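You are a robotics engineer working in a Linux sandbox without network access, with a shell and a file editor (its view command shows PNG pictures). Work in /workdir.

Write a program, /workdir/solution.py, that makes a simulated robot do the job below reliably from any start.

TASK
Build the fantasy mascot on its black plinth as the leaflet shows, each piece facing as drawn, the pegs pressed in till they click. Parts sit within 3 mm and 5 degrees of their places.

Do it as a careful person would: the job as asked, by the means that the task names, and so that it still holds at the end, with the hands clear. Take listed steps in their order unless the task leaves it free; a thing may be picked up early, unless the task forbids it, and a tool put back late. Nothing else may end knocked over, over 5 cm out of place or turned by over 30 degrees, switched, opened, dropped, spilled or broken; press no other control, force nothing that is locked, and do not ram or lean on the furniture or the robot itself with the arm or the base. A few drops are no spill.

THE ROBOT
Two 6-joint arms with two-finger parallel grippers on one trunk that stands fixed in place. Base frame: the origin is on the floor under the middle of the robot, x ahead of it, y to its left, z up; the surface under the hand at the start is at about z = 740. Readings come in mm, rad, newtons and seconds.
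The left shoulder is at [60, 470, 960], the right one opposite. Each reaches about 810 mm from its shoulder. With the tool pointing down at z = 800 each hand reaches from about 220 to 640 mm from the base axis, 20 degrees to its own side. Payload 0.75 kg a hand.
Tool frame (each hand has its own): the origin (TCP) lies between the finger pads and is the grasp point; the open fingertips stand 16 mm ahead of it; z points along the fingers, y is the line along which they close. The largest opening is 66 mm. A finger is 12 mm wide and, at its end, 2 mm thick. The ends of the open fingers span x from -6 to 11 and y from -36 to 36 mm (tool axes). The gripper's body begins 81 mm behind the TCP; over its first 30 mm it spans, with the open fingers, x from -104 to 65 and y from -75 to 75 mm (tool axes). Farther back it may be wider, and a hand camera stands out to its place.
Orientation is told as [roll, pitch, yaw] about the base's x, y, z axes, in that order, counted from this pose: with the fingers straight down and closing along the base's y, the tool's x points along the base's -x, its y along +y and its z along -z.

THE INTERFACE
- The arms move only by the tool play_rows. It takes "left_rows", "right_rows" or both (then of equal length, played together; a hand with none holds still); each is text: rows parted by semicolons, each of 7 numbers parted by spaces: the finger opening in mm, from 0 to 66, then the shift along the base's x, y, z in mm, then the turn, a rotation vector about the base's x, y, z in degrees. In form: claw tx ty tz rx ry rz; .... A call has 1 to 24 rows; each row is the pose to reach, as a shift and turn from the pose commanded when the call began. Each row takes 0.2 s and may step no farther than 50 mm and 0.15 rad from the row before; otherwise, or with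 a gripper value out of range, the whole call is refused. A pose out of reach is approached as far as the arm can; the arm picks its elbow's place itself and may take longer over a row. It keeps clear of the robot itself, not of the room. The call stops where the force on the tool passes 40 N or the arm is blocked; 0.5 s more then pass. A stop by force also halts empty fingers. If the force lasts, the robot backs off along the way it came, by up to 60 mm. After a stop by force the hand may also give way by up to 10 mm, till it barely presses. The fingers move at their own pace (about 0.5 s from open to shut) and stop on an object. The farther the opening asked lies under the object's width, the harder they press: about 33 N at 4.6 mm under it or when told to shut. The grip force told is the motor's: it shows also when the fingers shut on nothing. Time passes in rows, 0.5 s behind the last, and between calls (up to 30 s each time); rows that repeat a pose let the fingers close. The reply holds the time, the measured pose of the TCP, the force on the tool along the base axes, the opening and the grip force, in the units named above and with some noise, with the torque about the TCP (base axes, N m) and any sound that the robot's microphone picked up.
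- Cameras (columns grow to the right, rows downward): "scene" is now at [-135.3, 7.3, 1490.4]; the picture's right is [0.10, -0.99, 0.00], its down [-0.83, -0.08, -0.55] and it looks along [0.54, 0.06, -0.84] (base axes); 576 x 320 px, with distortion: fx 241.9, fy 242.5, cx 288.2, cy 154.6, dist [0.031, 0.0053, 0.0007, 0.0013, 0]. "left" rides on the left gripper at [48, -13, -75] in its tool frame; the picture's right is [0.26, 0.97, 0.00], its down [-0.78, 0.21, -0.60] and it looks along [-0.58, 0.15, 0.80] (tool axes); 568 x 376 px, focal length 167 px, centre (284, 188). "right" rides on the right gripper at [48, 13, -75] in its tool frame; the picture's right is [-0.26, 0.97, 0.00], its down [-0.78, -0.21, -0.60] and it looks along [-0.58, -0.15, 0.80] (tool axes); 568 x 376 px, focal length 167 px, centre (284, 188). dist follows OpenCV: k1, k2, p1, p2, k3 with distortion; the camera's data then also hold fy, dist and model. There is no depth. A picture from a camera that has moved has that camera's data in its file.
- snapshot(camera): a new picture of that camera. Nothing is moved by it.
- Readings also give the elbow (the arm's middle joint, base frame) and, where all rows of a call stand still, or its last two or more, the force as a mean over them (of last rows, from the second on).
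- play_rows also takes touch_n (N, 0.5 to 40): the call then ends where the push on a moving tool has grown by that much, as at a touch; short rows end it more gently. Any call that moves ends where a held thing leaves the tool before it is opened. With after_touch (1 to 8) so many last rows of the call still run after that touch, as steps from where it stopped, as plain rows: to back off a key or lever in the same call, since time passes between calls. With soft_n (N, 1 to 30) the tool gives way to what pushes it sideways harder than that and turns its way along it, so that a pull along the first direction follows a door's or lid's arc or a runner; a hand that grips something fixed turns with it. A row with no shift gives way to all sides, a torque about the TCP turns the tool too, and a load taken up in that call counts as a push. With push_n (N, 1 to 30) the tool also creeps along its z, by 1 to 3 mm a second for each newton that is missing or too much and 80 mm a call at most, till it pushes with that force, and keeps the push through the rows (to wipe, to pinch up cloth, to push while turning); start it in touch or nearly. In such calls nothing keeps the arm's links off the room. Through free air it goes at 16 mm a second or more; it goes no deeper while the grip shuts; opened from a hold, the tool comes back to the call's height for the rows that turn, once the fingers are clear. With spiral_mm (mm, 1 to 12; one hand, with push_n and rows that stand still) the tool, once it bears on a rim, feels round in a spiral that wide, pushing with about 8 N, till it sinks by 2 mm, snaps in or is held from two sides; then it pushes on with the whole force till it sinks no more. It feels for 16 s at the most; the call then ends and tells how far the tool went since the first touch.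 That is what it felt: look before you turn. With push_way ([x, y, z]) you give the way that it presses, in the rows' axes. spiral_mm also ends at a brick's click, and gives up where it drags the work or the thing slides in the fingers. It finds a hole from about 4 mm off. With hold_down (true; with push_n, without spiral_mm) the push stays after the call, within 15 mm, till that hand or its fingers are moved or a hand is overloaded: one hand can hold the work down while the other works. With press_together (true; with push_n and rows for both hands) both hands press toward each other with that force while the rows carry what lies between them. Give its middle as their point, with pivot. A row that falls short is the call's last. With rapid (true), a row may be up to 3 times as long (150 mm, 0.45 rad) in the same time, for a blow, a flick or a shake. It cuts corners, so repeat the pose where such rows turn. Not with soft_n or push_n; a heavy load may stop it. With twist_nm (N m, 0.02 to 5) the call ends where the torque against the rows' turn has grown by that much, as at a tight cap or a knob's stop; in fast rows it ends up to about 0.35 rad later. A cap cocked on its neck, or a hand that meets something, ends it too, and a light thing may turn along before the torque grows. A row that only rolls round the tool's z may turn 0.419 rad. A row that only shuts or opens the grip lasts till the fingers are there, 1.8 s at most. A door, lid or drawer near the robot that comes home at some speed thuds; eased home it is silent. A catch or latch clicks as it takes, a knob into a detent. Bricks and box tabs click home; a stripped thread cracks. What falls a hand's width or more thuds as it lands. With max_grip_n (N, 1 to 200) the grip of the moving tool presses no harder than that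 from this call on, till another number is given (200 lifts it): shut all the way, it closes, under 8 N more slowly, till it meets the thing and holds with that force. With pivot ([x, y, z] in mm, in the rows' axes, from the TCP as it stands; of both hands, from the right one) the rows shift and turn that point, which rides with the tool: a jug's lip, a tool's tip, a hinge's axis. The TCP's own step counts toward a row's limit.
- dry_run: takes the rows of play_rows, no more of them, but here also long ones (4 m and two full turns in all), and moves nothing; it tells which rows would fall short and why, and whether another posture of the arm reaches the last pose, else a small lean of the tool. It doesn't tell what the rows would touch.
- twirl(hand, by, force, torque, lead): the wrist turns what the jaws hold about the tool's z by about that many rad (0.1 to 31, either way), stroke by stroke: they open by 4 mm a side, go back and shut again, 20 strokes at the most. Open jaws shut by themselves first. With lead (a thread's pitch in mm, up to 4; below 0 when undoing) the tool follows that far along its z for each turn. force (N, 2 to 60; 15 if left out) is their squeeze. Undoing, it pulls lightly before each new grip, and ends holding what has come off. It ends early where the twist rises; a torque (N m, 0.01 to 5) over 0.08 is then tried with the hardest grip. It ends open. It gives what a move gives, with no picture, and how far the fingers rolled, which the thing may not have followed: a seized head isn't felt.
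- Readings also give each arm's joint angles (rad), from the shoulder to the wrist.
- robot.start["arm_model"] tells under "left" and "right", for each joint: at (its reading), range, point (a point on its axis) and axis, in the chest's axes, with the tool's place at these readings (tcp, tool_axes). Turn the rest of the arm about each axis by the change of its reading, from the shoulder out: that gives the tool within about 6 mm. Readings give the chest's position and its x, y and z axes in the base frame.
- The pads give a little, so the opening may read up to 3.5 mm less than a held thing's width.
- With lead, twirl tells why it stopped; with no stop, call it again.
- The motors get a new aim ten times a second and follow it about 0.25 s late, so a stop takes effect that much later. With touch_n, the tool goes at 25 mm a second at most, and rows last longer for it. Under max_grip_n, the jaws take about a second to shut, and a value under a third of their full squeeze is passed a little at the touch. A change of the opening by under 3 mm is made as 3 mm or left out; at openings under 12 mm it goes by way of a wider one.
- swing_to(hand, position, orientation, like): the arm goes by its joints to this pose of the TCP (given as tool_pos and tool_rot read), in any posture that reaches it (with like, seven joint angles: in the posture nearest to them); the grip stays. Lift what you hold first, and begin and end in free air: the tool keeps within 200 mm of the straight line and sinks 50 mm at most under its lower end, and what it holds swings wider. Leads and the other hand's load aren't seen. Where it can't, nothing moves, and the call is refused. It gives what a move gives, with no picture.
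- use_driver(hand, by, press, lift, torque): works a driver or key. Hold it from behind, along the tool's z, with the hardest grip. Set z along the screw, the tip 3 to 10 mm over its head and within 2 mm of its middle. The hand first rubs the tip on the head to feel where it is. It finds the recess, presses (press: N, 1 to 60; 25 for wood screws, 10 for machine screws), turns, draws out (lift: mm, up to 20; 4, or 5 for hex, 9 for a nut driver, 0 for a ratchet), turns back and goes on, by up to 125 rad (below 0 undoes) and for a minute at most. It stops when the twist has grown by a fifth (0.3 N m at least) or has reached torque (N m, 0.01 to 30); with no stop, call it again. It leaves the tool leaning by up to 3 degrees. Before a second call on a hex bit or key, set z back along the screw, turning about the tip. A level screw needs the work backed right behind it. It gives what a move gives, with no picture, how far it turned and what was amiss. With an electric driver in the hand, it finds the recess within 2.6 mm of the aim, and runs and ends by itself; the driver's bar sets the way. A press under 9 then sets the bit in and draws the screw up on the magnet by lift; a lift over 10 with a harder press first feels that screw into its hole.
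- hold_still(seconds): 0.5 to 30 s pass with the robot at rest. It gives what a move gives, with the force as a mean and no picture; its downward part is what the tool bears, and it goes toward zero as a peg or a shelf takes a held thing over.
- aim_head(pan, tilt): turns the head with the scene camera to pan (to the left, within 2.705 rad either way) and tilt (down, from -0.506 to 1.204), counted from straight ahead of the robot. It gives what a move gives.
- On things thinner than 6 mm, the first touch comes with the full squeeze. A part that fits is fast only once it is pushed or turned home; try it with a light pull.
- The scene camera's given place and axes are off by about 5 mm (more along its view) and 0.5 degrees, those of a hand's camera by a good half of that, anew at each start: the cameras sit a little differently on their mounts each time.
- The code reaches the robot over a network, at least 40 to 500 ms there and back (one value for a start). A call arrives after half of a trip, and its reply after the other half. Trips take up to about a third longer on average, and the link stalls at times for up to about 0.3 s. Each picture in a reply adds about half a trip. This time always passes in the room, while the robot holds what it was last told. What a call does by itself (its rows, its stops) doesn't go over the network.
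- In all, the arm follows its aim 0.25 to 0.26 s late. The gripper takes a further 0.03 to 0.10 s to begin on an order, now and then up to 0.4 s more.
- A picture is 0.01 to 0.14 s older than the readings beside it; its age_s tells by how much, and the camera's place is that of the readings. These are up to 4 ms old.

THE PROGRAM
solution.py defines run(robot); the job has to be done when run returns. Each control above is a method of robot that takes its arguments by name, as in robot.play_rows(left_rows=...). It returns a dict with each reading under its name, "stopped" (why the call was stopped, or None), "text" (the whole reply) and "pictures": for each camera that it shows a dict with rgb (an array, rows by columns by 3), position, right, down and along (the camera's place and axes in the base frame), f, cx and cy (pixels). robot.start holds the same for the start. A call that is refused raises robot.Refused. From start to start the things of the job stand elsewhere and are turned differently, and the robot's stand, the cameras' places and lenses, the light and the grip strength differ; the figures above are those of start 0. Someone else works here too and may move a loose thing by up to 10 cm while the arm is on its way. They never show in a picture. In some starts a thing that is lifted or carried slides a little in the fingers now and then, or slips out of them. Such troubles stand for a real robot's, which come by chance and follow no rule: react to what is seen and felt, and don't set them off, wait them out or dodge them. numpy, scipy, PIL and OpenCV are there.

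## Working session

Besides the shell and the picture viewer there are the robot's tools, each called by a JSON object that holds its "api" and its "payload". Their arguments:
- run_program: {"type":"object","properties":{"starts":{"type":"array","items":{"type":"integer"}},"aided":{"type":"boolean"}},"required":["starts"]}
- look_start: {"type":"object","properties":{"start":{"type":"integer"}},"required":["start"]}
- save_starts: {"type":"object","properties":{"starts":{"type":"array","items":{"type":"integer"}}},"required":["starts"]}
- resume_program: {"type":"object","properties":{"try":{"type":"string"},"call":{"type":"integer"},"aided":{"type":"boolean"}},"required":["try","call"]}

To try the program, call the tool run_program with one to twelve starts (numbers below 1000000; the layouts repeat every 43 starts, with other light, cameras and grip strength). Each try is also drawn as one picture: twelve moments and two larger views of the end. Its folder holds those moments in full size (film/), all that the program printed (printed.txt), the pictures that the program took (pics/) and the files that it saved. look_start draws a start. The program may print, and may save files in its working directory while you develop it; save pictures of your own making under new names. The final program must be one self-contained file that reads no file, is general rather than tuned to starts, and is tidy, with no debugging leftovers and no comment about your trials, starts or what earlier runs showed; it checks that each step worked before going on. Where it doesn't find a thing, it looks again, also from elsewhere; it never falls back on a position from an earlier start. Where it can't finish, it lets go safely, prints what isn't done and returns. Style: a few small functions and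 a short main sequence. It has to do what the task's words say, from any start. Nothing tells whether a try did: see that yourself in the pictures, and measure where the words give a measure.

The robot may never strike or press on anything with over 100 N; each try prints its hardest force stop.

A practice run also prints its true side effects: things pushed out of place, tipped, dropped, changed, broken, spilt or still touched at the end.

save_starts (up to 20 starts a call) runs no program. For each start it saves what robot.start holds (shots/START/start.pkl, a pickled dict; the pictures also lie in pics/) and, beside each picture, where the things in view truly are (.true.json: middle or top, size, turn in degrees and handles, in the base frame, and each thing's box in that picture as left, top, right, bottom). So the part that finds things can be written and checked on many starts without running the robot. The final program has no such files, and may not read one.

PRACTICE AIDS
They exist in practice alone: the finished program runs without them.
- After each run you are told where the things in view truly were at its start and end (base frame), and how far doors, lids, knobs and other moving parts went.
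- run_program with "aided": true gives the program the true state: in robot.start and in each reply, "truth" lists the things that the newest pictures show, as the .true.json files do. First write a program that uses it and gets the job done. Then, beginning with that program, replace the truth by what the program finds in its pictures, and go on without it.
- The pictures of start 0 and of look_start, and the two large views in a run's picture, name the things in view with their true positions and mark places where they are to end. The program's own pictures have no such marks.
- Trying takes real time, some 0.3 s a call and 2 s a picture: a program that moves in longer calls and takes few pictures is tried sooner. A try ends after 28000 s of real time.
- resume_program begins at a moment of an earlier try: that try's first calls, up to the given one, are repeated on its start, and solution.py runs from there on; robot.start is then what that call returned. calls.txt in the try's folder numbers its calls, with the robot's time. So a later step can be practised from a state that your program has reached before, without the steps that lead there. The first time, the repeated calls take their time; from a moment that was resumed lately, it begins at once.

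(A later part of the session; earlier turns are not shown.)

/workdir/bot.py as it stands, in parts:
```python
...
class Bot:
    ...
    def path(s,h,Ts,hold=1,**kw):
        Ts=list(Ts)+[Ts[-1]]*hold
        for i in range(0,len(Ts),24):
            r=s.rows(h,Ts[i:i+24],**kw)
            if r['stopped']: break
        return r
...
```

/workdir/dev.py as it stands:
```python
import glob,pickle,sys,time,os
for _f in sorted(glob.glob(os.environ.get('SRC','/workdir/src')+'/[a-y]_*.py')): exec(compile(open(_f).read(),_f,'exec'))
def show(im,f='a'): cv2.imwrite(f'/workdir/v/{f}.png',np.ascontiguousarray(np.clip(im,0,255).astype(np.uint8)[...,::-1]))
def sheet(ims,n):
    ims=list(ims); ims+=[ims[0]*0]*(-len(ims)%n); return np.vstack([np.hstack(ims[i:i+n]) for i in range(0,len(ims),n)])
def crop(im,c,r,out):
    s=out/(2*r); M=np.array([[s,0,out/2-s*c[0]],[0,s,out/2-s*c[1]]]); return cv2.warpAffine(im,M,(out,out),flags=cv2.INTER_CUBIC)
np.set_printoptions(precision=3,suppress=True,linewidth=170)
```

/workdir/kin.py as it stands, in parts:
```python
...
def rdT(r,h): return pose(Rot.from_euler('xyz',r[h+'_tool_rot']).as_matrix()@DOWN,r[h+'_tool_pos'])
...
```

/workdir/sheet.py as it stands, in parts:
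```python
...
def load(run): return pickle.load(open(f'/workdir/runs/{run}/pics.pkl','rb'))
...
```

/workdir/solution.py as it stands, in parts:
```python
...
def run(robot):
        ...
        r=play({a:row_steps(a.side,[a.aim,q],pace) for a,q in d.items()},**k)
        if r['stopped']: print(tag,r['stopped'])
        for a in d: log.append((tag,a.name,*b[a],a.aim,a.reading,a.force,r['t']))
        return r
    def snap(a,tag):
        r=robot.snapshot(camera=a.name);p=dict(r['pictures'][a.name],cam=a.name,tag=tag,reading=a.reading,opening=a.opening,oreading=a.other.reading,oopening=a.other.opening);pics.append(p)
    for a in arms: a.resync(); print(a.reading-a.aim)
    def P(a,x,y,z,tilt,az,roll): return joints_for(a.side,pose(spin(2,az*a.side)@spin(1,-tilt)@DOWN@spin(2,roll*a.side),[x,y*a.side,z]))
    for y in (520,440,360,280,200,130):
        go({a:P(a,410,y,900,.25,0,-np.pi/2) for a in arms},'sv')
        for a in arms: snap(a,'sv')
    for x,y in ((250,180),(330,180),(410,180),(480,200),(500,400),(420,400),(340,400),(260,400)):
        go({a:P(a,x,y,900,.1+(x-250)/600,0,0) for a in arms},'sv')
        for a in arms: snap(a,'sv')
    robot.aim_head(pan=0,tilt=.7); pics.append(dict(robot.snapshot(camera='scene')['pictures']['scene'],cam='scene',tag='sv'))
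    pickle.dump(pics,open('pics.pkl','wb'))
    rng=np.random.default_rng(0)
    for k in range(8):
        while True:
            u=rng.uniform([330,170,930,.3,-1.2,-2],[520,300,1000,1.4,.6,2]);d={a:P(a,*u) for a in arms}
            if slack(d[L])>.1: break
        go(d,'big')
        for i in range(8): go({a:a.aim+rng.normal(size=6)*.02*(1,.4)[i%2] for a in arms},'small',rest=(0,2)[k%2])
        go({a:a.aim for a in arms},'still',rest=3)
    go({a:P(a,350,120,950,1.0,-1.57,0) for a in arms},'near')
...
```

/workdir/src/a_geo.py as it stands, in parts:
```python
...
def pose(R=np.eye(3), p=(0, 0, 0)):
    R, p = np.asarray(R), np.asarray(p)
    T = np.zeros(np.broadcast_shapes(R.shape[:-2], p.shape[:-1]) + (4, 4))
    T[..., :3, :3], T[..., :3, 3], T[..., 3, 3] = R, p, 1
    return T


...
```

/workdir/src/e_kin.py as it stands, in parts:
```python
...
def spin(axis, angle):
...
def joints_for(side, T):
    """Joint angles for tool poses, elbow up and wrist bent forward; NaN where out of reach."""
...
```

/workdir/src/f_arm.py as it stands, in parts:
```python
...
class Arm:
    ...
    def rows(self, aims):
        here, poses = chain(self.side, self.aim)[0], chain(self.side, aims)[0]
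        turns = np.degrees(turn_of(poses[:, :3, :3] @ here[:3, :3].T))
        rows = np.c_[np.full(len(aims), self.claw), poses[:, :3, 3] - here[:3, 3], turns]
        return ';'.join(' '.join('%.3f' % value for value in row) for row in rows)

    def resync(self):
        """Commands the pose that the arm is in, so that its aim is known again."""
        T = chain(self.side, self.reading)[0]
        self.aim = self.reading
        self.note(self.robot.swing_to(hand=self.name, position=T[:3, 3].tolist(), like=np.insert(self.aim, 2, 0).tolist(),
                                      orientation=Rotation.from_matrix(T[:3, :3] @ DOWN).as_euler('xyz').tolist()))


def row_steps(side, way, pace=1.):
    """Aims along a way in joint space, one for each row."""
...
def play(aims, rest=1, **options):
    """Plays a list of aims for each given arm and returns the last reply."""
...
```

{"api": "run_program", "payload": {"starts": [0,5,17,39]}}

```text
start 0: the program crashed; ended at 163 s after 131 calls; force stops 0; side effects: none; picture: runs/011_start0/film.png
truly, at the start (base frame, mm): mascot plinth middle [465.0, -20.0, 751.0], turned -90.0 degrees; mascot body middle [329.0, 87.0, 773.0], turned 78.0 degrees; front leg middle [600.0, 235.0, 749.0], turned -2.0 degrees; front leg middle [289.0, 241.0, 749.0], turned 121.0 degrees; big hind leg middle [445.0, 363.0, 750.0], turned 91.0 degrees; big hind leg middle [581.0, -99.0, 750.0], turned -99.0 degrees; back spine middle [379.0, -188.0, 771.0], turned -95.0 degrees; back spine middle [376.0, -230.0, 771.0], turned 85.0 degrees; back spine middle [373.0, -275.0, 771.0], turned -5.0 degrees; back spine middle [368.0, -320.0, 771.0], turned -95.0 degrees; back spine middle [364.0, -361.0, 771.0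], turned 85.0 degrees; ruffed neck middle [520.0, 482.0, 757.0], turned 104.0 degrees; curved tail middle [594.0, 50.0, 748.0], turned 87.0 degrees; left wing middle [468.0, -438.0, 754.0], turned -52.0 degrees; right wing middle [666.0, -242.0, 747.0], turned 178.0 degrees; mascot head middle [319.0, 326.0, 761.0], turned 117.0 degrees
truly, at the end (base frame, mm): mascot plinth middle [465.0, -20.0, 751.0], turned -90.0 degrees; mascot body middle [329.0, 87.0, 773.0], turned 78.0 degrees; front leg middle [600.0, 235.0, 749.0], turned -2.0 degrees; front leg middle [289.0, 241.0, 749.0], turned 121.0 degrees; big hind leg middle [445.0, 363.0, 750.0], turned 91.0 degrees; big hind leg middle [581.0, -99.0, 750.0], turned -99.0 degrees; back spine middle [379.0, -188.0, 771.0], turned -95.0 degrees; back spine middle [376.0, -230.0, 771.0], turned 85.0 degrees; back spine middle [373.0, -275.0, 771.0], turned -5.0 degrees; back spine middle [368.0, -320.0, 771.0], turned -95.0 degrees; back spine middle [364.0, -361.0, 771.0], turned 85.0 degrees; ruffed neck middle [520.0, 482.0, 757.0], turned 104.0 degrees; curved tail middle [594.0, 50.0, 748.0], turned 87.0 degrees; left wing middle [468.0, -438.0, 754.0], turned -52.0 degrees; right wing middle [666.0, -242.0, 747.0], turned 178.0 degrees; mascot head middle [319.0, 326.0, 761.0], turned 117.0 degrees
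[-0.001  0.006 -0.001  0.001  0.001  0.002]
[ 0.     0.005  0.001  0.    -0.001 -0.   ]
Traceback (most recent call last):
  File "solution.py", line 36, in run
    t=robot.dry_run(**{a.name+'_rows':a.rows(row_steps(a.side,[a.aim,d[a]])) for a in arms})['text']
      ~~~~~~~~~~~~~^^^^^^^^^^^^^^^^^^^^^^^^^^^^^^^^^^^^^^^^^^^^^^^^^^^^^^^^^^^^^^^^^^^^^^^^^
Refused: give rows for one hand, or as many for the one as for the other

start 5: the program crashed; ended at 160 s after 131 calls; force stops 0; side effects: none; picture: runs/011_start5/film.png
truly, at the start (base frame, mm): mascot plinth middle [487.0, -5.0, 751.0], turned 45.0 degrees; mascot body middle [402.0, 226.0, 773.0], turned -74.0 degrees; front leg middle [686.0, 300.0, 749.0], turned -157.0 degrees; front leg middle [428.0, 365.0, 749.0], turned -10.0 degrees; big hind leg middle [449.0, 455.0, 750.0], turned -6.0 degrees; big hind leg middle [587.0, 143.0, 750.0], turned 6.0 degrees; back spine middle [440.0, -195.0, 771.0], turned -90.0 degrees; back spine middle [440.0, -237.0, 771.0], turned 90.0 degrees; back spine middle [441.0, -282.0, 771.0], turned 0.0 degrees; back spine middle [440.0, -327.0, 771.0], turned -90.0 degrees; back spine middle [440.0, -369.0, 771.0], turned 90.0 degrees; ruffed neck middle [670.0, 363.0, 757.0], turned -139.0 degrees; curved tail middle [667.0, 241.0, 748.0], turned 168.0 degrees; left wing middle [602.0, -471.0, 744.0], turned -126.0 degrees; right wing middle [599.0, -228.0, 800.0], turned -90.0 degrees; mascot head middle [370.0, 392.0, 761.0], turned -52.0 degrees
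truly, at the end (base frame, mm): mascot plinth middle [487.0, -5.0, 751.0], turned 45.0 degrees; mascot body middle [402.0, 226.0, 773.0], turned -74.0 degrees; front leg middle [686.0, 300.0, 749.0], turned -157.0 degrees; front leg middle [428.0, 365.0, 749.0], turned -10.0 degrees; big hind leg middle [449.0, 455.0, 750.0], turned -6.0 degrees; big hind leg middle [587.0, 143.0, 750.0], turned 6.0 degrees; back spine middle [440.0, -327.0, 771.0], turned -90.0 degrees; back spine middle [440.0, -369.0, 771.0], turned 90.0 degrees; ruffed neck middle [670.0, 363.0, 757.0], turned -139.0 degrees; curved tail middle [667.0, 241.0, 748.0], turned 168.0 degrees; left wing middle [602.0, -471.0, 744.0], turned -126.0 degrees; right wing middle [599.0, -228.0, 800.0], turned -90.0 degrees; mascot head middle [370.0, 392.0, 761.0], turned -52.0 degrees; tail flame middle [345.0, -319.0, 747.0], turned -92.0 degrees; left horn middle [404.0, -221.0, 745.0], turned 164.0 degrees; left ear middle [506.0, -488.0, 745.0], turned -41.0 degrees
[ 0.     0.003  0.004  0.001 -0.003  0.001]
[ 0.001  0.005  0.002 -0.    -0.001  0.001]
Traceback (most recent call last):
  File "solution.py", line 36, in run
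    t=robot.dry_run(**{a.name+'_rows':a.rows(row_steps(a.side,[a.aim,d[a]])) for a in arms})['text']
      ~~~~~~~~~~~~~^^^^^^^^^^^^^^^^^^^^^^^^^^^^^^^^^^^^^^^^^^^^^^^^^^^^^^^^^^^^^^^^^^^^^^^^^
Refused: give rows for one hand, or as many for the one as for the other

start 17: the program crashed; ended at 202 s after 131 calls; force stops 0; side effects: none; picture: runs/011_start17/film.png
truly, at the start (base frame, mm): mascot plinth middle [454.0, 61.0, 751.0], turned -86.0 degrees; mascot body middle [357.0, 305.0, 773.0], turned -104.0 degrees; front leg middle [319.0, 101.0, 749.0], turned 129.0 degrees; front leg middle [556.0, 176.0, 749.0], turned -7.0 degrees; big hind leg middle [565.0, 477.0, 750.0], turned 28.0 degrees; big hind leg middle [295.0, 33.0, 750.0], turned -114.0 degrees; back spine middle [390.0, -95.0, 771.0], turned -90.0 degrees; back spine middle [390.0, -137.0, 771.0], turned 90.0 degrees; back spine middle [391.0, -182.0, 771.0], turned 0.0 degrees; back spine middle [390.0, -227.0, 771.0], turned -90.0 degrees; back spine middle [390.0, -269.0, 771.0], turned 90.0 degrees; ruffed neck middle [465.0, 335.0, 780.0], turned 0.0 degrees; curved tail middle [588.0, 333.0, 748.0], turned -19.0 degrees; left wing middle [621.0, -76.0, 744.0], turned -32.0 degrees; right wing middle [321.0, -243.0, 747.0], turned 151.0 degrees; mascot head middle [341.0, 495.0, 761.0], turned -10.0 degrees
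truly, at the end (base frame, mm): mascot plinth middle [454.0, 61.0, 751.0], turned -86.0 degrees; mascot body middle [357.0, 305.0, 773.0], turned -104.0 degrees; front leg middle [319.0, 101.0, 749.0], turned 129.0 degrees; front leg middle [556.0, 176.0, 749.0], turned -7.0 degrees; big hind leg middle [565.0, 477.0, 750.0], turned 28.0 degrees; big hind leg middle [295.0, 33.0, 750.0], turned -114.0 degrees; ruffed neck middle [465.0, 335.0, 780.0], turned 0.0 degrees; curved tail middle [588.0, 333.0, 748.0], turned -19.0 degrees; left wing middle [621.0, -76.0, 744.0], turned -32.0 degrees; right wing middle [321.0, -243.0, 747.0], turned 151.0 degrees; mascot head middle [341.0, 495.0, 761.0], turned -10.0 degrees; tail flame middle [616.0, 78.0, 747.0], turned -175.0 degrees; left horn middle [272.0, -387.0, 744.0], turned 13.0 degrees; left ear middle [314.0, 160.0, 745.0], turned 170.0 degrees; right ear middle [428.0, -335.0, 745.0], turned -65.0 degrees; large drying block middle [470.0, -182.0, 751.0], turned -90.0 degrees
[ 0.     0.004 -0.001  0.     0.001  0.   ]
[-0.     0.004  0.004  0.001 -0.004 -0.001]
Traceback (most recent call last):
  File "solution.py", line 36, in run
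    t=robot.dry_run(**{a.name+'_rows':a.rows(row_steps(a.side,[a.aim,d[a]])) for a in arms})['text']
      ~~~~~~~~~~~~~^^^^^^^^^^^^^^^^^^^^^^^^^^^^^^^^^^^^^^^^^^^^^^^^^^^^^^^^^^^^^^^^^^^^^^^^^
Refused: give rows for one hand, or as many for the one as for the other

start 39: the program crashed; ended at 151 s after 131 calls; force stops 0; side effects: none; picture: runs/011_start39/film.png
truly, at the start (base frame, mm): mascot plinth middle [365.0, -20.0, 751.0], turned -90.0 degrees; mascot body middle [233.0, 186.0, 773.0], turned -71.0 degrees; front leg middle [456.0, -79.0, 749.0], turned -140.0 degrees; front leg middle [306.0, 148.0, 773.0], turned 169.0 degrees; big hind leg middle [573.0, 354.0, 750.0], turned -136.0 degrees; big hind leg middle [517.0, 128.0, 750.0], turned -98.0 degrees; back spine middle [290.0, -195.0, 771.0], turned -90.0 degrees; back spine middle [290.0, -237.0, 771.0], turned 90.0 degrees; back spine middle [291.0, -282.0, 771.0], turned 0.0 degrees; back spine middle [290.0, -327.0, 771.0], turned -90.0 degrees; back spine middle [290.0, -369.0, 771.0], turned 90.0 degrees; ruffed neck middle [480.0, 384.0, 757.0], turned -144.0 degrees; curved tail middle [631.0, 306.0, 748.0], turned -67.0 degrees; left wing middle [524.0, -192.0, 744.0], turned -47.0 degrees; right wing middle [420.0, -445.0, 755.0], turned 176.0 degrees; mascot head middle [216.0, 390.0, 761.0], turned -135.0 degrees
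truly, at the end (base frame, mm): mascot plinth middle [365.0, -20.0, 751.0], turned -90.0 degrees; mascot body middle [233.0, 186.0, 773.0], turned -71.0 degrees; front leg middle [456.0, -79.0, 749.0], turned -140.0 degrees; front leg middle [306.0, 148.0, 773.0], turned 169.0 degrees; big hind leg middle [573.0, 354.0, 750.0], turned -136.0 degrees; big hind leg middle [517.0, 128.0, 750.0], turned -98.0 degrees; back spine middle [290.0, -195.0, 771.0], turned -90.0 degrees; back spine middle [290.0, -237.0, 771.0], turned 90.0 degrees; back spine middle [291.0, -282.0, 771.0], turned 0.0 degrees; back spine middle [290.0, -327.0, 771.0], turned -90.0 degrees; back spine middle [290.0, -369.0, 771.0], turned 90.0 degrees; ruffed neck middle [480.0, 384.0, 757.0], turned -144.0 degrees; curved tail middle [631.0, 306.0, 748.0], turned -67.0 degrees; left wing middle [524.0, -192.0, 744.0], turned -47.0 degrees; right wing middle [420.0, -445.0, 755.0], turned 176.0 degrees; mascot head middle [216.0, 390.0, 761.0], turned -135.0 degrees
[-0.001  0.006 -0.     0.001 -0.001 -0.002]
[-0.     0.004  0.001 -0.     0.002 -0.   ]
Traceback (most recent call last):
  File "solution.py", line 36, in run
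    t=robot.dry_run(**{a.name+'_rows':a.rows(row_steps(a.side,[a.aim,d[a]])) for a in arms})['text']
      ~~~~~~~~~~~~~^^^^^^^^^^^^^^^^^^^^^^^^^^^^^^^^^^^^^^^^^^^^^^^^^^^^^^^^^^^^^^^^^^^^^^^^^
Refused: give rows for one hand, or as many for the one as for the other
```

```bash
cd /workdir; python3 - <<'E'
s=open('solution.py').read()
a=s.index("    for y in (520,440");b=s.index("    rng=np.random")
s=s[:a]+s[b:]
s=s.replace("        t=robot.dry_run(**{a.name+'_rows':a.rows(row_steps(a.side,[a.aim,d[a]])) for a in arms})['text']\n","        pickle.dump(log,open('log.pkl','wb'));t=robot.dry_run(**{a.name+'_rows':a.rows(np.linspace(a.aim,d[a],20)) for a in arms})['text']\n")
open('solution.py','w').write(s)
E
cat > t.py <<'E'
from dev import *
P=pickle.load(open('runs/011_start0/pics.pkl','rb'))
show(sheet([cv2.resize(p['rgb'][:230],None,fx=.7,fy=.7,interpolation=cv2.INTER_AREA) for p in P[:28]],4))
E
python3 t.py
```

```text
(no output)
```

{"api": "run_program", "payload": {"starts": [0,1]}}

```text
start 0: the program ran to its end; ended at 146 s after 109 calls; force stops 0; side effects: none; picture: runs/012_start0/film.png
truly, at the start (base frame, mm): mascot plinth middle [465.0, -20.0, 751.0], turned -90.0 degrees; mascot body middle [329.0, 87.0, 773.0], turned 78.0 degrees; front leg middle [600.0, 235.0, 749.0], turned -2.0 degrees; front leg middle [289.0, 241.0, 749.0], turned 121.0 degrees; big hind leg middle [445.0, 363.0, 750.0], turned 91.0 degrees; big hind leg middle [581.0, -99.0, 750.0], turned -99.0 degrees; back spine middle [379.0, -188.0, 771.0], turned -95.0 degrees; back spine middle [376.0, -230.0, 771.0], turned 85.0 degrees; back spine middle [373.0, -275.0, 771.0], turned -5.0 degrees; back spine middle [368.0, -320.0, 771.0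], turned -95.0 degrees; back spine middle [364.0, -361.0, 771.0], turned 85.0 degrees; ruffed neck middle [520.0, 482.0, 757.0], turned 104.0 degrees; curved tail middle [594.0, 50.0, 748.0], turned 87.0 degrees; left wing middle [468.0, -438.0, 754.0], turned -52.0 degrees; right wing middle [666.0, -242.0, 747.0], turned 178.0 degrees; mascot head middle [319.0, 326.0, 761.0], turned 117.0 degrees
truly, at the end (base frame, mm): mascot plinth middle [465.0, -20.0, 751.0], turned -90.0 degrees; mascot body middle [329.0, 87.0, 773.0], turned 78.0 degrees; front leg middle [600.0, 235.0, 749.0], turned -2.0 degrees; front leg middle [289.0, 241.0, 749.0], turned 121.0 degrees; big hind leg middle [445.0, 363.0, 750.0], turned 91.0 degrees; big hind leg middle [581.0, -99.0, 750.0], turned -99.0 degrees; back spine middle [379.0, -188.0, 771.0], turned -95.0 degrees; back spine middle [376.0, -230.0, 771.0], turned 85.0 degrees; back spine middle [373.0, -275.0, 771.0], turned -5.0 degrees; back spine middle [368.0, -320.0, 771.0], turned -95.0 degrees; back spine middle [364.0, -361.0, 771.0], turned 85.0 degrees; ruffed neck middle [520.0, 482.0, 757.0], turned 104.0 degrees; curved tail middle [594.0, 50.0, 748.0], turned 87.0 degrees; left wing middle [468.0, -438.0, 754.0], turned -52.0 degrees; right wing middle [666.0, -242.0, 747.0], turned 178.0 degrees; mascot head middle [319.0, 326.0, 761.0], turned 117.0 degrees
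[-0.001  0.006 -0.001  0.001  0.001  0.002]
[ 0.     0.005  0.001  0.    -0.001 -0.   ]
60 every row is in reach [  1.6 128.2  -2.3] [-5.3  4.2  2. ] [-3.5 -4.3  0.7]
40 every row is in reach [ 2.8 86.6 -0.6] [-6.5  6.3  0.7] [-5.7 -5.8  0.3]
25 every row is in reach [ 1.5 58.3 -0.7] [-5.2  6.1  0.2] [-5.5 -6.   0.7]
15 every row is in reach [ 1.2 39.6 -0.2] [-6.2  6.9  0.7] [-5.2 -7.1  0.7]
8 every row is in reach [-0.4 26.3 -0.8] [-5.4  6.9  1.5] [-5.7 -7.1  0.9]
0 every row is in reach [ 0.2 23.8 -1.6] [-6.4 12.9  0.7] [ -7.9 -13.7   0.9]
-5 every row is in reach [-0.4 23.5 -1.9] [-6.3 16.6  0.4] [ -7.  -16.    2.4]
t: 141.8
left_tool_pos: [362.2, 12.2, 935.5]
left_tool_rot: [-0.035, -0.972, -1.506]
left_ft_force: [-6.3, 16.6, 0.4]
left_moment: [-0.14, 0.2, -0.03]
left_opening: 19.6
left_grasp_force: 0.0
left_joint angles: [0.775, 0.389, 0.0, 1.77, 1.333, 0.637, -1.758]
left_elbow: [181.1, 352.0, 1215.0]
right_tool_pos: [362.6, -11.3, 937.4]
right_tool_rot: [0.976, 0.01, -0.03]
right_ft_force: [-7.0, -16.0, 2.4]
right_moment: [0.11, 0.17, 0.07]
right_opening: 19.3
right_grasp_force: 0.1
right_joint angles: [0.777, 0.387, 0.0, 1.768, 1.333, 0.637, -0.197]
right_elbow: [179.9, -351.9, 1215.1]
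left joints allow a turn about the tool's z of: [1.222, -4.712]
right joints allow a turn about the tool's z of: [3.142, -2.793]
chest position: [-0.0, -0.1, 959.9]
chest axes: [[1.0, 0.0, 0.0], [0.0, 1.0, 0.0], [0.0, 0.0, 1.0]]
head pan, tilt: [0.101, 0.991]

start 1: the program ran to its end; ended at 139 s after 109 calls; force stops 0; side effects: none; picture: runs/012_start1/film.png
truly, at the start (base frame, mm): mascot plinth middle [465.0, 30.0, 751.0], turned -90.0 degrees; mascot body middle [340.0, 197.0, 773.0], turned -91.0 degrees; front leg middle [656.0, 377.0, 749.0], turned -98.0 degrees; front leg middle [436.0, 433.0, 749.0], turned 158.0 degrees; big hind leg middle [561.0, 148.0, 750.0], turned -73.0 degrees; big hind leg middle [401.0, 496.0, 750.0], turned -152.0 degrees; back spine middle [390.0, -145.0, 771.0], turned -90.0 degrees; back spine middle [390.0, -187.0, 771.0], turned 90.0 degrees; back spine middle [391.0, -232.0, 771.0], turned 0.0 degrees; back spine middle [390.0, -277.0, 771.0], turned -90.0 degrees; back spine middle [390.0, -319.0, 771.0], turned 90.0 degrees; ruffed neck middle [554.0, 459.0, 757.0], turned -152.0 degrees; curved tail middle [666.0, 308.0, 748.0], turned 146.0 degrees; left wing middle [604.0, -135.0, 757.0], turned 90.0 degrees; right wing middle [645.0, -304.0, 747.0], turned 151.0 degrees; mascot head middle [337.0, 457.0, 761.0], turned -87.0 degrees
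truly, at the end (base frame, mm): mascot plinth middle [465.0, 30.0, 751.0], turned -90.0 degrees; mascot body middle [340.0, 197.0, 773.0], turned -91.0 degrees; front leg middle [656.0, 377.0, 749.0], turned -98.0 degrees; front leg middle [436.0, 433.0, 749.0], turned 158.0 degrees; big hind leg middle [561.0, 148.0, 750.0], turned -73.0 degrees; big hind leg middle [401.0, 496.0, 750.0], turned -152.0 degrees; back spine middle [390.0, -145.0, 771.0], turned -90.0 degrees; back spine middle [390.0, -187.0, 771.0], turned 90.0 degrees; back spine middle [391.0, -232.0, 771.0], turned 0.0 degrees; back spine middle [390.0, -277.0, 771.0], turned -90.0 degrees; back spine middle [390.0, -319.0, 771.0], turned 90.0 degrees; ruffed neck middle [554.0, 459.0, 757.0], turned -152.0 degrees; curved tail middle [666.0, 308.0, 748.0], turned 146.0 degrees; left wing middle [604.0, -135.0, 757.0], turned 90.0 degrees; right wing middle [645.0, -304.0, 747.0], turned 151.0 degrees; mascot head middle [337.0, 457.0, 761.0], turned -87.0 degrees
[-0.     0.004  0.003  0.001 -0.002  0.002]
[-0.     0.005  0.001  0.    -0.    -0.001]
60 every row is in reach [ -1.1 130.5  -2.1] [-5.4  4.4  1.6] [-4.6 -4.5  1.3]
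40 every row is in reach [ 0.5 88.3 -2.3] [-6.3  6.   1. ] [-5.4 -5.4  1.2]
25 every row is in reach [ 1.3 59.5 -2.1] [-5.6  6.9  1.7] [-5.4 -6.3  0.4]
15 every row is in reach [ 0.4 38.5 -1.8] [-6.7  7.1  0.2] [-4.5 -5.7  0.7]
8 every row is in reach [-0.9 28.  -3.1] [-6.   9.3  0.4] [-5.8 -8.3  1.2]
0 every row is in reach [-1.2 27.7 -3.4] [-7.3 15.2  1.3] [ -6.3 -14.8   0.7]
-5 every row is in reach [-1.6 27.7 -3.6] [-8.2 19.6  0.9] [ -6.6 -16.6   1.6]
t: 135.7
left_tool_pos: [363.9, 14.1, 934.2]
left_tool_rot: [-0.038, -0.969, -1.501]
left_ft_force: [-8.2, 19.6, 0.9]
left_moment: [-0.08, 0.22, -0.02]
left_opening: 20.1
left_grasp_force: 0.1
left_joint angles: [0.77, 0.391, 0.0, 1.773, 1.332, 0.637, -1.759]
left_elbow: [181.2, 351.9, 1214.9]
right_tool_pos: [365.5, -13.6, 937.8]
right_tool_rot: [0.972, 0.005, -0.033]
right_ft_force: [-6.6, -16.6, 1.6]
right_moment: [-0.1, 0.13, 0.21]
right_opening: 21.3
right_grasp_force: 2.6
right_joint angles: [0.77, 0.386, 0.0, 1.768, 1.325, 0.635, -0.194]
right_elbow: [181.0, -352.9, 1214.9]
left joints allow a turn about the tool's z of: [1.222, -4.712]
right joints allow a turn about the tool's z of: [3.142, -2.793]
chest position: [-0.0, -0.1, 960.2]
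chest axes: [[1.0, 0.0, 0.0], [0.0, 1.0, 0.0], [0.0, 0.0, 1.0]]
head pan, tilt: [0.342, 0.771]
```

View /workdir/v/a.png

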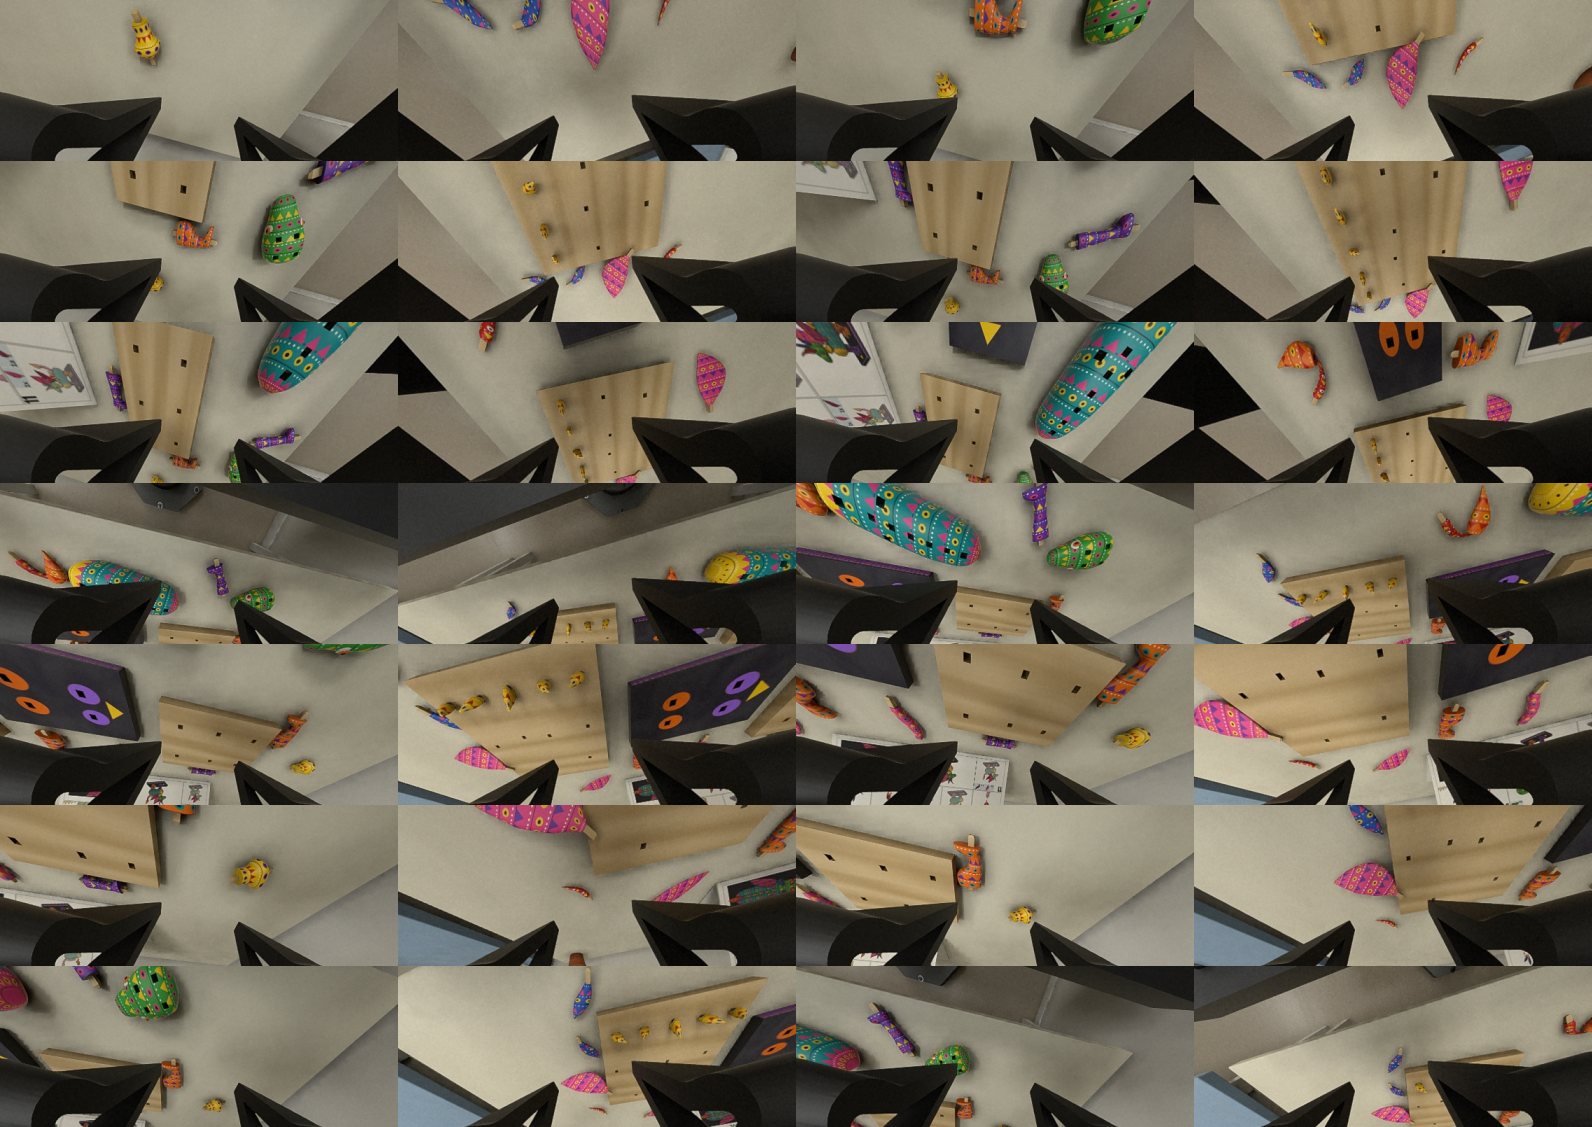

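```bash
cd /workdir; cat > t.py <<'E'
from dev import *
for run in ('012_start0','012_start1'):
  log=pickle.load(open(f'runs/{run}/log.pkl','rb'))
  for h in SIDES:
    L=[l for l in log if l[1]==h and l[0]=='small']
    q0,a0,a1,q1=[np.array([l[k] for l in L]) for k in (2,3,4,5)];rest=(np.arange(len(L))//8)%2==1
    e=(a1-q1)*1e3;d=(q1-q0)*1e3
    print(run,h)
    for j in range(6):
        o=[]
        for m in (rest,~rest):
            p,n=m&(d[:,j]>4),m&(d[:,j]<-4);o.append('+ %5.1f (%.1f n%d) - %5.1f (%.1f n%d)'%(e[p,j].mean(),e[p,j].std(),p.sum(),e[n,j].mean(),e[n,j].std(),n.sum()))
        print(j,*o,sep='  | ')
    if run[-1]=='0' and h=='left':
        for l in [l for l in log if l[1]==h][10:40]: print(l[0],((l[4]-l[3])*1e3).round().astype(int),((l[5]-l[2])*1e3).round().astype(int),((l[4]-l[5])*1e3).round().astype(int),l[7])
E
python3 t.py 2>/dev/null
```

```text
012_start0 left
0  | +   2.9 (3.0 n10) -  -0.3 (1.9 n9)  | +  -1.1 (1.8 n10) -  -2.6 (2.2 n12)
1  | +  -3.2 (3.0 n5) - -20.6 (0.0 n1)  | +  -1.8 (3.5 n12) - -19.6 (3.7 n3)
2  | +  -2.7 (2.5 n9) - -14.3 (1.7 n7)  | +  -1.0 (3.2 n7) - -18.2 (3.8 n4)
3  | +   3.9 (8.1 n6) -  -4.3 (7.8 n14)  | +   0.8 (7.3 n13) -  -1.2 (5.2 n9)
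4  | +   4.1 (2.5 n12) -  -0.7 (3.5 n11)  | +   2.0 (5.3 n5) -  -2.2 (4.8 n15)
5  | +   2.0 (5.9 n9) -   4.5 (6.0 n11)  | +  -3.9 (5.2 n9) -  -2.9 (6.9 n11)
big [-482 -378  899 2341  -30 3321] [-480 -361  886 2324  -28 3325] [ -2 -21   1  11   1   1] 23.7
small [-45   8 -12   2  -2   4] [-50   0  -4   2   0   2] [  2 -12  -6  11  -1   4] 25.0
small [  6   7   1 -11  -1  -6] [ 6  1  0 -2 -5  1] [ 3 -7 -6  1  3 -4] 26.3
small [ 7 26  0 21 28 23] [ 9 24  0 17 23 12] [ 1 -4 -6  4  8  7] 27.7
small [  3  -3 -15  -1  -6   9] [  0   1 -10   2   2   9] [  3  -9 -12   2  -1   7] 29.0
small [  6  -2 -24 -48  10  -6] [  9  -2 -21 -44   4  -7] [  0  -9 -14  -2   5   9] 30.3
small [13  7  9  0  7  3] [12  2  1  4 10 -1] [ 2 -4 -7 -6  3 12] 31.6
small [ -4 -21  12  -4  -9  10] [ -1  -3   5 -14  -8  17] [ -1 -21   0   5   2   6] 32.9
small [  9   0  -2  13 -10  -5] [  7  -2   1   8 -10   0] [  1 -20  -3  10   1   1] 34.2
still [0 0 0 0 0 0] [ 0  0  1  3  1 -2] [  1 -20  -4   7   0   3] 35.7
big [  534  -278  -312 -2165  -285  -693] [  531  -276  -303 -2158  -285  -683] [  4 -22 -13   0   0  -6] 42.3
small [ -9  28   3  46 -16  12] [ -2  10  -3  40 -14   6] [-4 -5 -8  6 -2  0] 43.2
small [ -1 -16  -5   5  -4  11] [-2  0  0  6 -2 17] [ -2 -21 -12   6  -4  -6] 44.1
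small [ 24  32 -25 -24 -35 -19] [ 23  15 -22 -22 -36 -14] [ -1  -4 -15   5  -4 -11] 45.0
small [ 14   2  -3  20  -3 -10] [16  2 -2 13 -4 -3] [ -3  -5 -16  12  -2 -18] 45.9
small [-13   3 -17  47 -14  -9] [-14   0 -11  60 -20 -31] [ -2  -2 -22  -1   4   4] 46.8
small [-11  -7  22   8  -6 -11] [-6  1  3  2 -5  2] [-7 -9 -3  6  3 -9] 47.8
small [  9  -7  -4 -11 -59   2] [  1  -1   2  -3 -45  -5] [  0 -16 -10  -2 -11  -2] 48.9
small [ 5  6 -8  4 -2  2] [ 3  1 -4  3 -3 -2] [  2 -11 -13   0 -10   3] 49.8
still [0 0 0 0 0 0] [ 1 -1  1 -4 -4  7] [  1 -10 -14   4  -6  -4] 51.2
big [ -511    63   240  1520   -29 -4869] [ -505    54   231  1523   -42 -4873] [-4 -1 -6  1  7  0] 57.9
small [ -5  -9  25 -22  21   4] [ -3  -1  24 -23  18  11] [-6 -9 -5  2  9 -8] 59.2
small [-9  2  8 -1  3 -3] [-11   1   6  12   8 -28] [ -4  -7  -4 -11   5  17] 60.5
small [  7  -7   6 -21  24 -34] [  3   0   7 -28  25 -27] [  1 -14  -4  -4   4  10] 61.8
small [ -2   0  14   5 -12  16] [  0  -1  11 -10  -9  34] [ -1 -13  -2  11   1  -8] 63.1
small [ 17  20 -28  40  19  -8] [ 14   6 -15  37  15 -14] [  3   1 -15  15   4  -2] 64.4
small [ 3 -3  6 11 -9 -5] [ 2 -1  2 20 -3 -6] [  3  -1 -10   6  -2  -1] 65.7
small [-17   2 -16 -10 -20 -12] [-14   1 -10 -12 -16  -8] [ -1   0 -16   9  -5  -5] 67.0
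small [ 4  1 13 -9  3  4] [ 1  0  0 -4 -3  1] [ 3  1 -3  4  1 -2] 68.3
still [0 0 0 0 0 0] [ 0  0  1  2  0 -2] [ 2  1 -5  1  1  0] 69.8
012_start0 right
0  | +   4.2 (2.5 n9) -   1.6 (3.0 n13)  | +   4.1 (3.4 n7) -  -1.3 (3.4 n14)
1  | +  -7.3 (3.5 n2) - -24.2 (6.2 n7)  | +  -2.0 (2.9 n4) - -19.4 (4.1 n8)
2  | +   1.0 (3.8 n9) - -13.7 (3.4 n5)  | +  -1.0 (2.8 n10) - -14.7 (7.3 n4)
3  | +   2.2 (6.1 n13) -   3.3 (9.5 n10)  | +  -0.3 (4.1 n11) -  -2.3 (2.1 n10)
4  | +   1.9 (1.6 n2) -  -4.4 (3.3 n12)  | +   0.1 (6.6 n9) -  -1.7 (4.7 n15)
5  | +   0.3 (2.4 n8) -   0.0 (7.6 n10)  | +  -2.6 (6.3 n13) -  -2.7 (4.9 n13)
012_start1 left
0  | +   0.4 (4.2 n10) -  -1.2 (1.8 n9)  | +   1.4 (1.5 n13) -  -0.8 (3.0 n13)
1  | +  -4.5 (2.3 n4) - -16.8 (1.8 n2)  | +  -5.2 (2.7 n10) - -19.9 (3.4 n3)
2  | +  -0.0 (3.0 n10) - -19.3 (5.6 n8)  | +  -1.8 (2.6 n9) - -13.7 (3.8 n6)
3  | +  -1.4 (3.7 n7) -  -4.4 (5.1 n14)  | +   3.1 (3.9 n14) -  -2.3 (6.1 n9)
4  | +   2.4 (3.4 n9) -  -1.7 (2.2 n7)  | +   1.6 (3.9 n7) -  -3.5 (5.4 n17)
5  | +   2.0 (5.3 n11) -   3.7 (4.9 n9)  | +  -0.3 (5.0 n9) -  -1.8 (6.6 n13)
012_start1 right
0  | +   4.0 (2.5 n9) -  -0.6 (2.8 n15)  | +   2.7 (2.0 n8) -  -1.6 (2.2 n12)
1  | +   1.0 (0.8 n3) - -22.8 (5.1 n6)  | +   0.6 (0.2 n2) - -16.0 (3.4 n9)
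2  | +  -4.3 (2.9 n11) - -11.4 (2.6 n5)  | +   0.7 (2.7 n10) - -12.6 (4.3 n7)
3  | +  -1.1 (5.2 n15) -   2.2 (7.8 n8)  | +  -1.1 (4.7 n12) -  -4.1 (3.2 n8)
4  | +   1.7 (3.9 n5) -  -1.9 (3.7 n16)  | +   1.0 (3.3 n9) -  -2.8 (4.2 n13)
5  | +   4.7 (3.6 n8) -   3.6 (7.3 n11)  | +   0.8 (2.4 n11) -  -0.3 (5.3 n9)
```

```bash
cd /workdir; cat > t.py <<'E'
from dev import *
import kin
E=[]
for run in ('012_start0','012_start1'):
  log=pickle.load(open(f'runs/{run}/log.pkl','rb'))
  for h in SIDES:
    L=[l for l in log if l[1]==h and l[0] in('small','big','still')]
    q0,a0,a1,q1=[np.array([l[k] for l in L]) for k in (2,3,4,5)]
    e=(a1-q1)*1e3;e-=e.mean(0);E.append(e)
    print('lag1',(e[1:]*e[:-1]).mean(0)/e.var(0),'lag2',(e[2:]*e[:-2]).mean(0)/e.var(0))
    st=np.array([l[0]=='still' for l in L]);print('still',((q1-q0)[st]*1e3).std(0))
E=np.vstack(E);print(E.std(0));print(np.corrcoef(E.T))
log=pickle.load(open('runs/010_start0/log.pkl','rb'))
for tag,c,r in log[:68]:
    if r: print(tag,r['t'],(kin.rdT(r,'left')[:3,3]-c[:3,3]).round(1),((joints_for(1,c)-joints_for(1,kin.rdT(r,'left')))*1e3).round().astype(int))
E
python3 t.py 2>/dev/null
```

```text
lag1 [0.393 0.478 0.514 0.544 0.392 0.366] lag2 [0.289 0.309 0.267 0.283 0.109 0.232]
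still [0.54  0.448 1.166 3.153 2.683 3.9  ]
lag1 [0.443 0.472 0.355 0.469 0.483 0.386] lag2 [ 0.26   0.31  -0.017  0.268  0.202  0.149]
still [0.402 0.34  0.431 0.47  0.806 1.436]
lag1 [0.121 0.285 0.577 0.323 0.483 0.307] lag2 [0.034 0.011 0.355 0.11  0.156 0.194]
still [0.582 0.387 0.996 1.577 1.316 1.709]
lag1 [0.387 0.537 0.535 0.345 0.401 0.354] lag2 [0.354 0.376 0.38  0.247 0.233 0.254]
still [0.652 0.964 1.527 1.973 2.165 0.99 ]
[3.429 7.955 6.856 6.195 4.683 5.856]
[[ 1.     0.004  0.008 -0.013  0.103  0.197]
 [ 0.004  1.    -0.252  0.126  0.111 -0.046]
 [ 0.008 -0.252  1.    -0.049 -0.06   0.118]
 [-0.013  0.126 -0.049  1.     0.017 -0.549]
 [ 0.103  0.111 -0.06   0.017  1.    -0.086]
 [ 0.197 -0.046  0.118 -0.549 -0.086  1.   ]]
go 5.2 [-0.3 -0.8  2.2] [  5   0  10 -50 -15  50]
still 6.4 [-0.4 -0.7  1.8] [  5   0   9 -49 -13  50]
still 7.5 [-0.5 -0.7  1.4] [  5   0   8 -49 -12  49]
still 8.8 [-0.6 -0.6  1. ] [  5  -1   9 -50 -14  50]
still 9.9 [-0.7 -0.4  0.7] [  5  -1   8 -45 -13  44]
still 11.1 [-0.8 -0.3  0.3] [  5  -1   7 -45 -12  44]
still 12.3 [-0.7 -0.4 -0. ] [  5  -2   7 -45 -12  44]
still 13.5 [-0.8 -0.3 -0.2] [  5  -2   8 -46 -14  45]
still 14.7 [-0.8 -0.2 -0.5] [  5  -2   7 -47 -13  45]
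still 15.9 [-0.9 -0.1 -0.8] [  5  -2   6 -46 -12  45]
still 17.1 [-0.9  0.  -1. ] [  5  -2   5 -46 -11  45]
zero1 18.0 [-0.9  0.  -1.2] [  6  -3   7 -53 -14  51]
zero1 18.9 [-1.   0.1 -1.3] [  6  -3   6 -53 -13  51]
zero1 19.8 [-0.9  0.1 -1.5] [  6  -3   6 -53 -13  51]
zero1 20.7 [-0.9  0.1 -1.6] [  6  -3   6 -53 -13  51]
zero1 21.6 [-0.9  0.2 -1.8] [  6  -3   6 -53 -12  51]
zero1 22.5 [-0.9  0.2 -1.9] [  6  -4   5 -53 -12  51]
zero1 23.4 [-0.9  0.2 -2. ] [  6  -4   5 -53 -11  51]
zero1 24.3 [-0.9  0.2 -2.3] [  6  -4   6 -50 -12  49]
zero1 25.2 [-0.9  0.2 -2.4] [  6  -5   6 -50 -12  49]
zero1 26.1 [-0.9  0.2 -2.5] [  6  -5   6 -50 -12  49]
zero5 27.8 [-0.9  0.2 -2.7] [  6  -5   6 -50 -11  49]
zero5 29.5 [-0.9  0.2 -2.8] [  6  -5   6 -50 -11  49]
zero5 31.2 [-1.3  0.3 -2.8] [  5  -4   4 -49 -10  47]
zero5 32.9 [-1.3  0.4 -2.9] [  5  -4   3 -49 -10  48]
zero5 34.6 [-1.3  0.4 -3. ] [  5  -4   3 -49 -10  48]
zero5 36.4 [-1.3  0.4 -3.1] [  6  -5   5 -50 -13  48]
zero5 38.0 [-1.3  0.4 -3.3] [  6  -5   5 -50 -12  48]
zero5 39.8 [-1.   0.5 -3.3] [  6  -6   5 -51 -13  50]
zero5 41.5 [-1.   0.5 -3.4] [  6  -6   5 -51 -12  50]
zero5 43.2 [-1.   0.5 -3.4] [  6  -6   5 -51 -12  50]
updown 45.3 [ -3.9   3.7 -20.8] [  5 -25 -13 -43  -2  42]
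updown 47.4 [-2.3  1.5 -5.4] [  6  -4  -3 -54  -8  55]
updown 49.5 [ -4.2   4.2 -20.5] [  6 -23 -14 -44  -5  43]
updown 51.6 [-1.5  1.6 -4.1] [  7  -3  -2 -53  -8  55]
updown 53.7 [ -4.1   4.7 -21. ] [  7 -23 -16 -50  -2  50]
updown 55.8 [-1.3  1.7 -3.4] [  7  -2  -1 -52  -9  51]
updown 57.9 [ -3.7   4.4 -19.4] [  7 -21 -13 -45  -4  45]
updown 60.0 [-1.1  1.1 -1.5] [  7   0   0 -53  -9  53]
updown 62.1 [ -3.    3.9 -18.2] [  7 -21 -12 -46  -3  46]
updown 64.2 [-1.2  1.3 -2.1] [  7   0  -2 -51  -7  52]
updown 66.3 [ -4.2   4.7 -20. ] [  7 -20 -17 -49  -1  49]
updown 68.4 [-1.3  1.5 -1.5] [  7   1  -2 -52  -8  52]
updownfast 69.3 [ -3.6   4.6 -18.6] [  8 -19 -15 -50  -2  51]
updownfast 70.2 [-0.7  0.8 -0.1] [  8   1   1 -56  -8  58]
updownfast 71.1 [ -3.3   4.3 -18.4] [  8 -20 -14 -50  -2  51]
updownfast 72.0 [-0.7  0.8 -0.8] [  8   0   1 -57  -6  58]
updownfast 72.9 [ -2.8   3.6 -16.9] [  7 -19 -11 -46  -2  45]
updownfast 73.9 [-0.   0.4  1.4] [  7   1   7 -52 -14  52]
updownfast 74.8 [ -2.9   3.5 -16.3] [  7 -18 -10 -46  -3  45]
updownfast 75.7 [-0.3  0.6  1.1] [  8   1   7 -54 -16  55]
updownfast 76.7 [ -2.8   3.8 -16.5] [  7 -20  -7 -46  -9  45]
updownfast 77.5 [-0.   0.2  2.2] [  6   2   9 -47 -17  46]
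updownfast 78.5 [ -1.5   2.  -12.9] [  7 -19   2 -46 -12  46]
updownfast 79.3 [-0.4  0.8  0.9] [  8   2   5 -56 -13  57]
touch 80.7 [ -3.    3.9 -17.1] [  7 -19 -11 -46  -4  46]
touch 82.0 [-0.9  1.3 -0.9] [  7   1  -1 -51  -7  50]
touch 83.3 [ -3.9   4.8 -19.2] [  7 -19 -19 -46   1  45]
touch 84.6 [-0.7  0.8 -0.3] [  7   1   1 -53  -8  53]
touch 85.9 [ -3.6   4.5 -18.3] [  7 -19 -16 -46  -2  45]
touch 87.2 [-2.   2.4 -3.3] [  8   2 -10 -55  -2  57]
touch 88.5 [ -4.3   5.2 -19.9] [  7 -18 -22 -44   3  44]
touch 89.8 [-1.4  1.8 -1.5] [  7   3  -5 -53  -5  53]
touch 91.1 [ -4.    5.1 -19.5] [  7 -18 -23 -45   6  44]
touch 92.4 [-1.7  2.1 -1.5] [  7   4  -6 -54  -6  53]
touch 93.7 [ -3.3   4.3 -17.2] [  7 -18 -14 -46  -2  46]
touch 95.0 [-1.5  1.7 -0.7] [  7   3  -2 -51 -11  51]
```

```bash
cd /workdir; cat > solution.py <<'E'
import sys; sys.path.insert(0,'/workdir')
from dev import *
def run(robot):
    L,R=arms=[Arm(robot,n) for n in SIDES]; L.other,R.other=R,L
    log=[]
    def go(d,tag='',n=None,**k):
        b={a:(a.reading,a.aim) for a in d}
        r=play({a:row_steps(a.side,[a.aim,q]) if n is None else np.linspace(a.aim,q,n+1)[1:] for a,q in d.items()},**k)
        if r['stopped']: print(tag,r['stopped'])
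        for a in d: log.append((tag,a.name,*b[a],a.aim,a.reading,a.force,r['t']))
        return r
    for a in arms: a.resync()
    def P(a,x,y,z,tilt,az,roll): return joints_for(a.side,pose(spin(2,az*a.side)@spin(1,-tilt)@DOWN@spin(2,roll*a.side),[x,y*a.side,z]))
    home={a:P(a,420,170,950,.9,0,0) for a in arms}
    go(home)
    for size in (1,2,4,8,16):
        for sg in (1,-1):
            d=sg*np.array([1,1,-1,1,1,1])*1e-3
            go({a:a.aim+25*d for a in arms},'pre')
            for i in range(7): go({a:a.aim+size*d for a in arms},'all%d'%size)
    for j in (0,1,3):
        for i in range(10): go({a:a.aim+np.eye(6)[j]*.03*(-1)**i for a in arms},'only%d'%j)
    for n in (1,4,12):
        for i in range(10): go({a:a.aim+np.array([1,1,-1,1,1,1])*.03*(-1)**i for a in arms},'n%d'%n,n=n)
    pickle.dump(log,open('log.pkl','wb'))
E
```

```text
(no output)
```

{"api": "run_program", "payload": {"starts": [2]}}

```text
start 2: the program ran to its end; ended at 168 s after 143 calls; force stops 0; side effects: none; picture: runs/013_start2/film.png
truly, at the start (base frame, mm): mascot plinth middle [412.0, -34.0, 751.0], turned -90.0 degrees; mascot body middle [296.0, 195.0, 773.0], turned -94.0 degrees; front leg middle [548.0, 127.0, 749.0], turned -72.0 degrees; front leg middle [292.0, 31.0, 749.0], turned 63.0 degrees; big hind leg middle [540.0, 52.0, 750.0], turned -66.0 degrees; big hind leg middle [561.0, -25.0, 750.0], turned 73.0 degrees; back spine middle [318.0, -193.0, 771.0], turned -102.0 degrees; back spine middle [309.0, -233.0, 771.0], turned 78.0 degrees; back spine middle [301.0, -278.0, 771.0], turned -12.0 degrees; back spine middle [291.0, -322.0, 771.0], turned -102.0 degrees; back spine middle [282.0, -362.0, 771.0], turned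 78.0 degrees; ruffed neck middle [614.0, 309.0, 757.0], turned -31.0 degrees; curved tail middle [508.0, 420.0, 748.0], turned 66.0 degrees; left wing middle [343.0, -426.0, 744.0], turned 64.0 degrees; right wing middle [544.0, -116.0, 747.0], turned 178.0 degrees; mascot head middle [272.0, 330.0, 761.0], turned 5.0 degrees
truly, at the end (base frame, mm): mascot plinth middle [412.0, -34.0, 751.0], turned -90.0 degrees; mascot body middle [296.0, 195.0, 773.0], turned -94.0 degrees; front leg middle [548.0, 127.0, 749.0], turned -72.0 degrees; front leg middle [292.0, 31.0, 749.0], turned 63.0 degrees; big hind leg middle [540.0, 52.0, 750.0], turned -66.0 degrees; big hind leg middle [561.0, -25.0, 750.0], turned 73.0 degrees; ruffed neck middle [614.0, 309.0, 757.0], turned -31.0 degrees; curved tail middle [508.0, 420.0, 748.0], turned 66.0 degrees; left wing middle [343.0, -426.0, 744.0], turned 64.0 degrees; right wing middle [544.0, -116.0, 747.0], turned 178.0 degrees; mascot head middle [272.0, 330.0, 761.0], turned 5.0 degrees; tail flame middle [269.0, -78.0, 747.0], turned 103.0 degrees; left horn middle [596.0, -211.0, 748.0], turned -163.0 degrees; left ear middle [575.0, -193.0, 745.0], turned -170.0 degrees; right horn middle [569.0, -265.0, 746.0], turned -48.0 degrees; right ear middle [261.0, -161.0, 745.0], turned 148.0 degrees
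```

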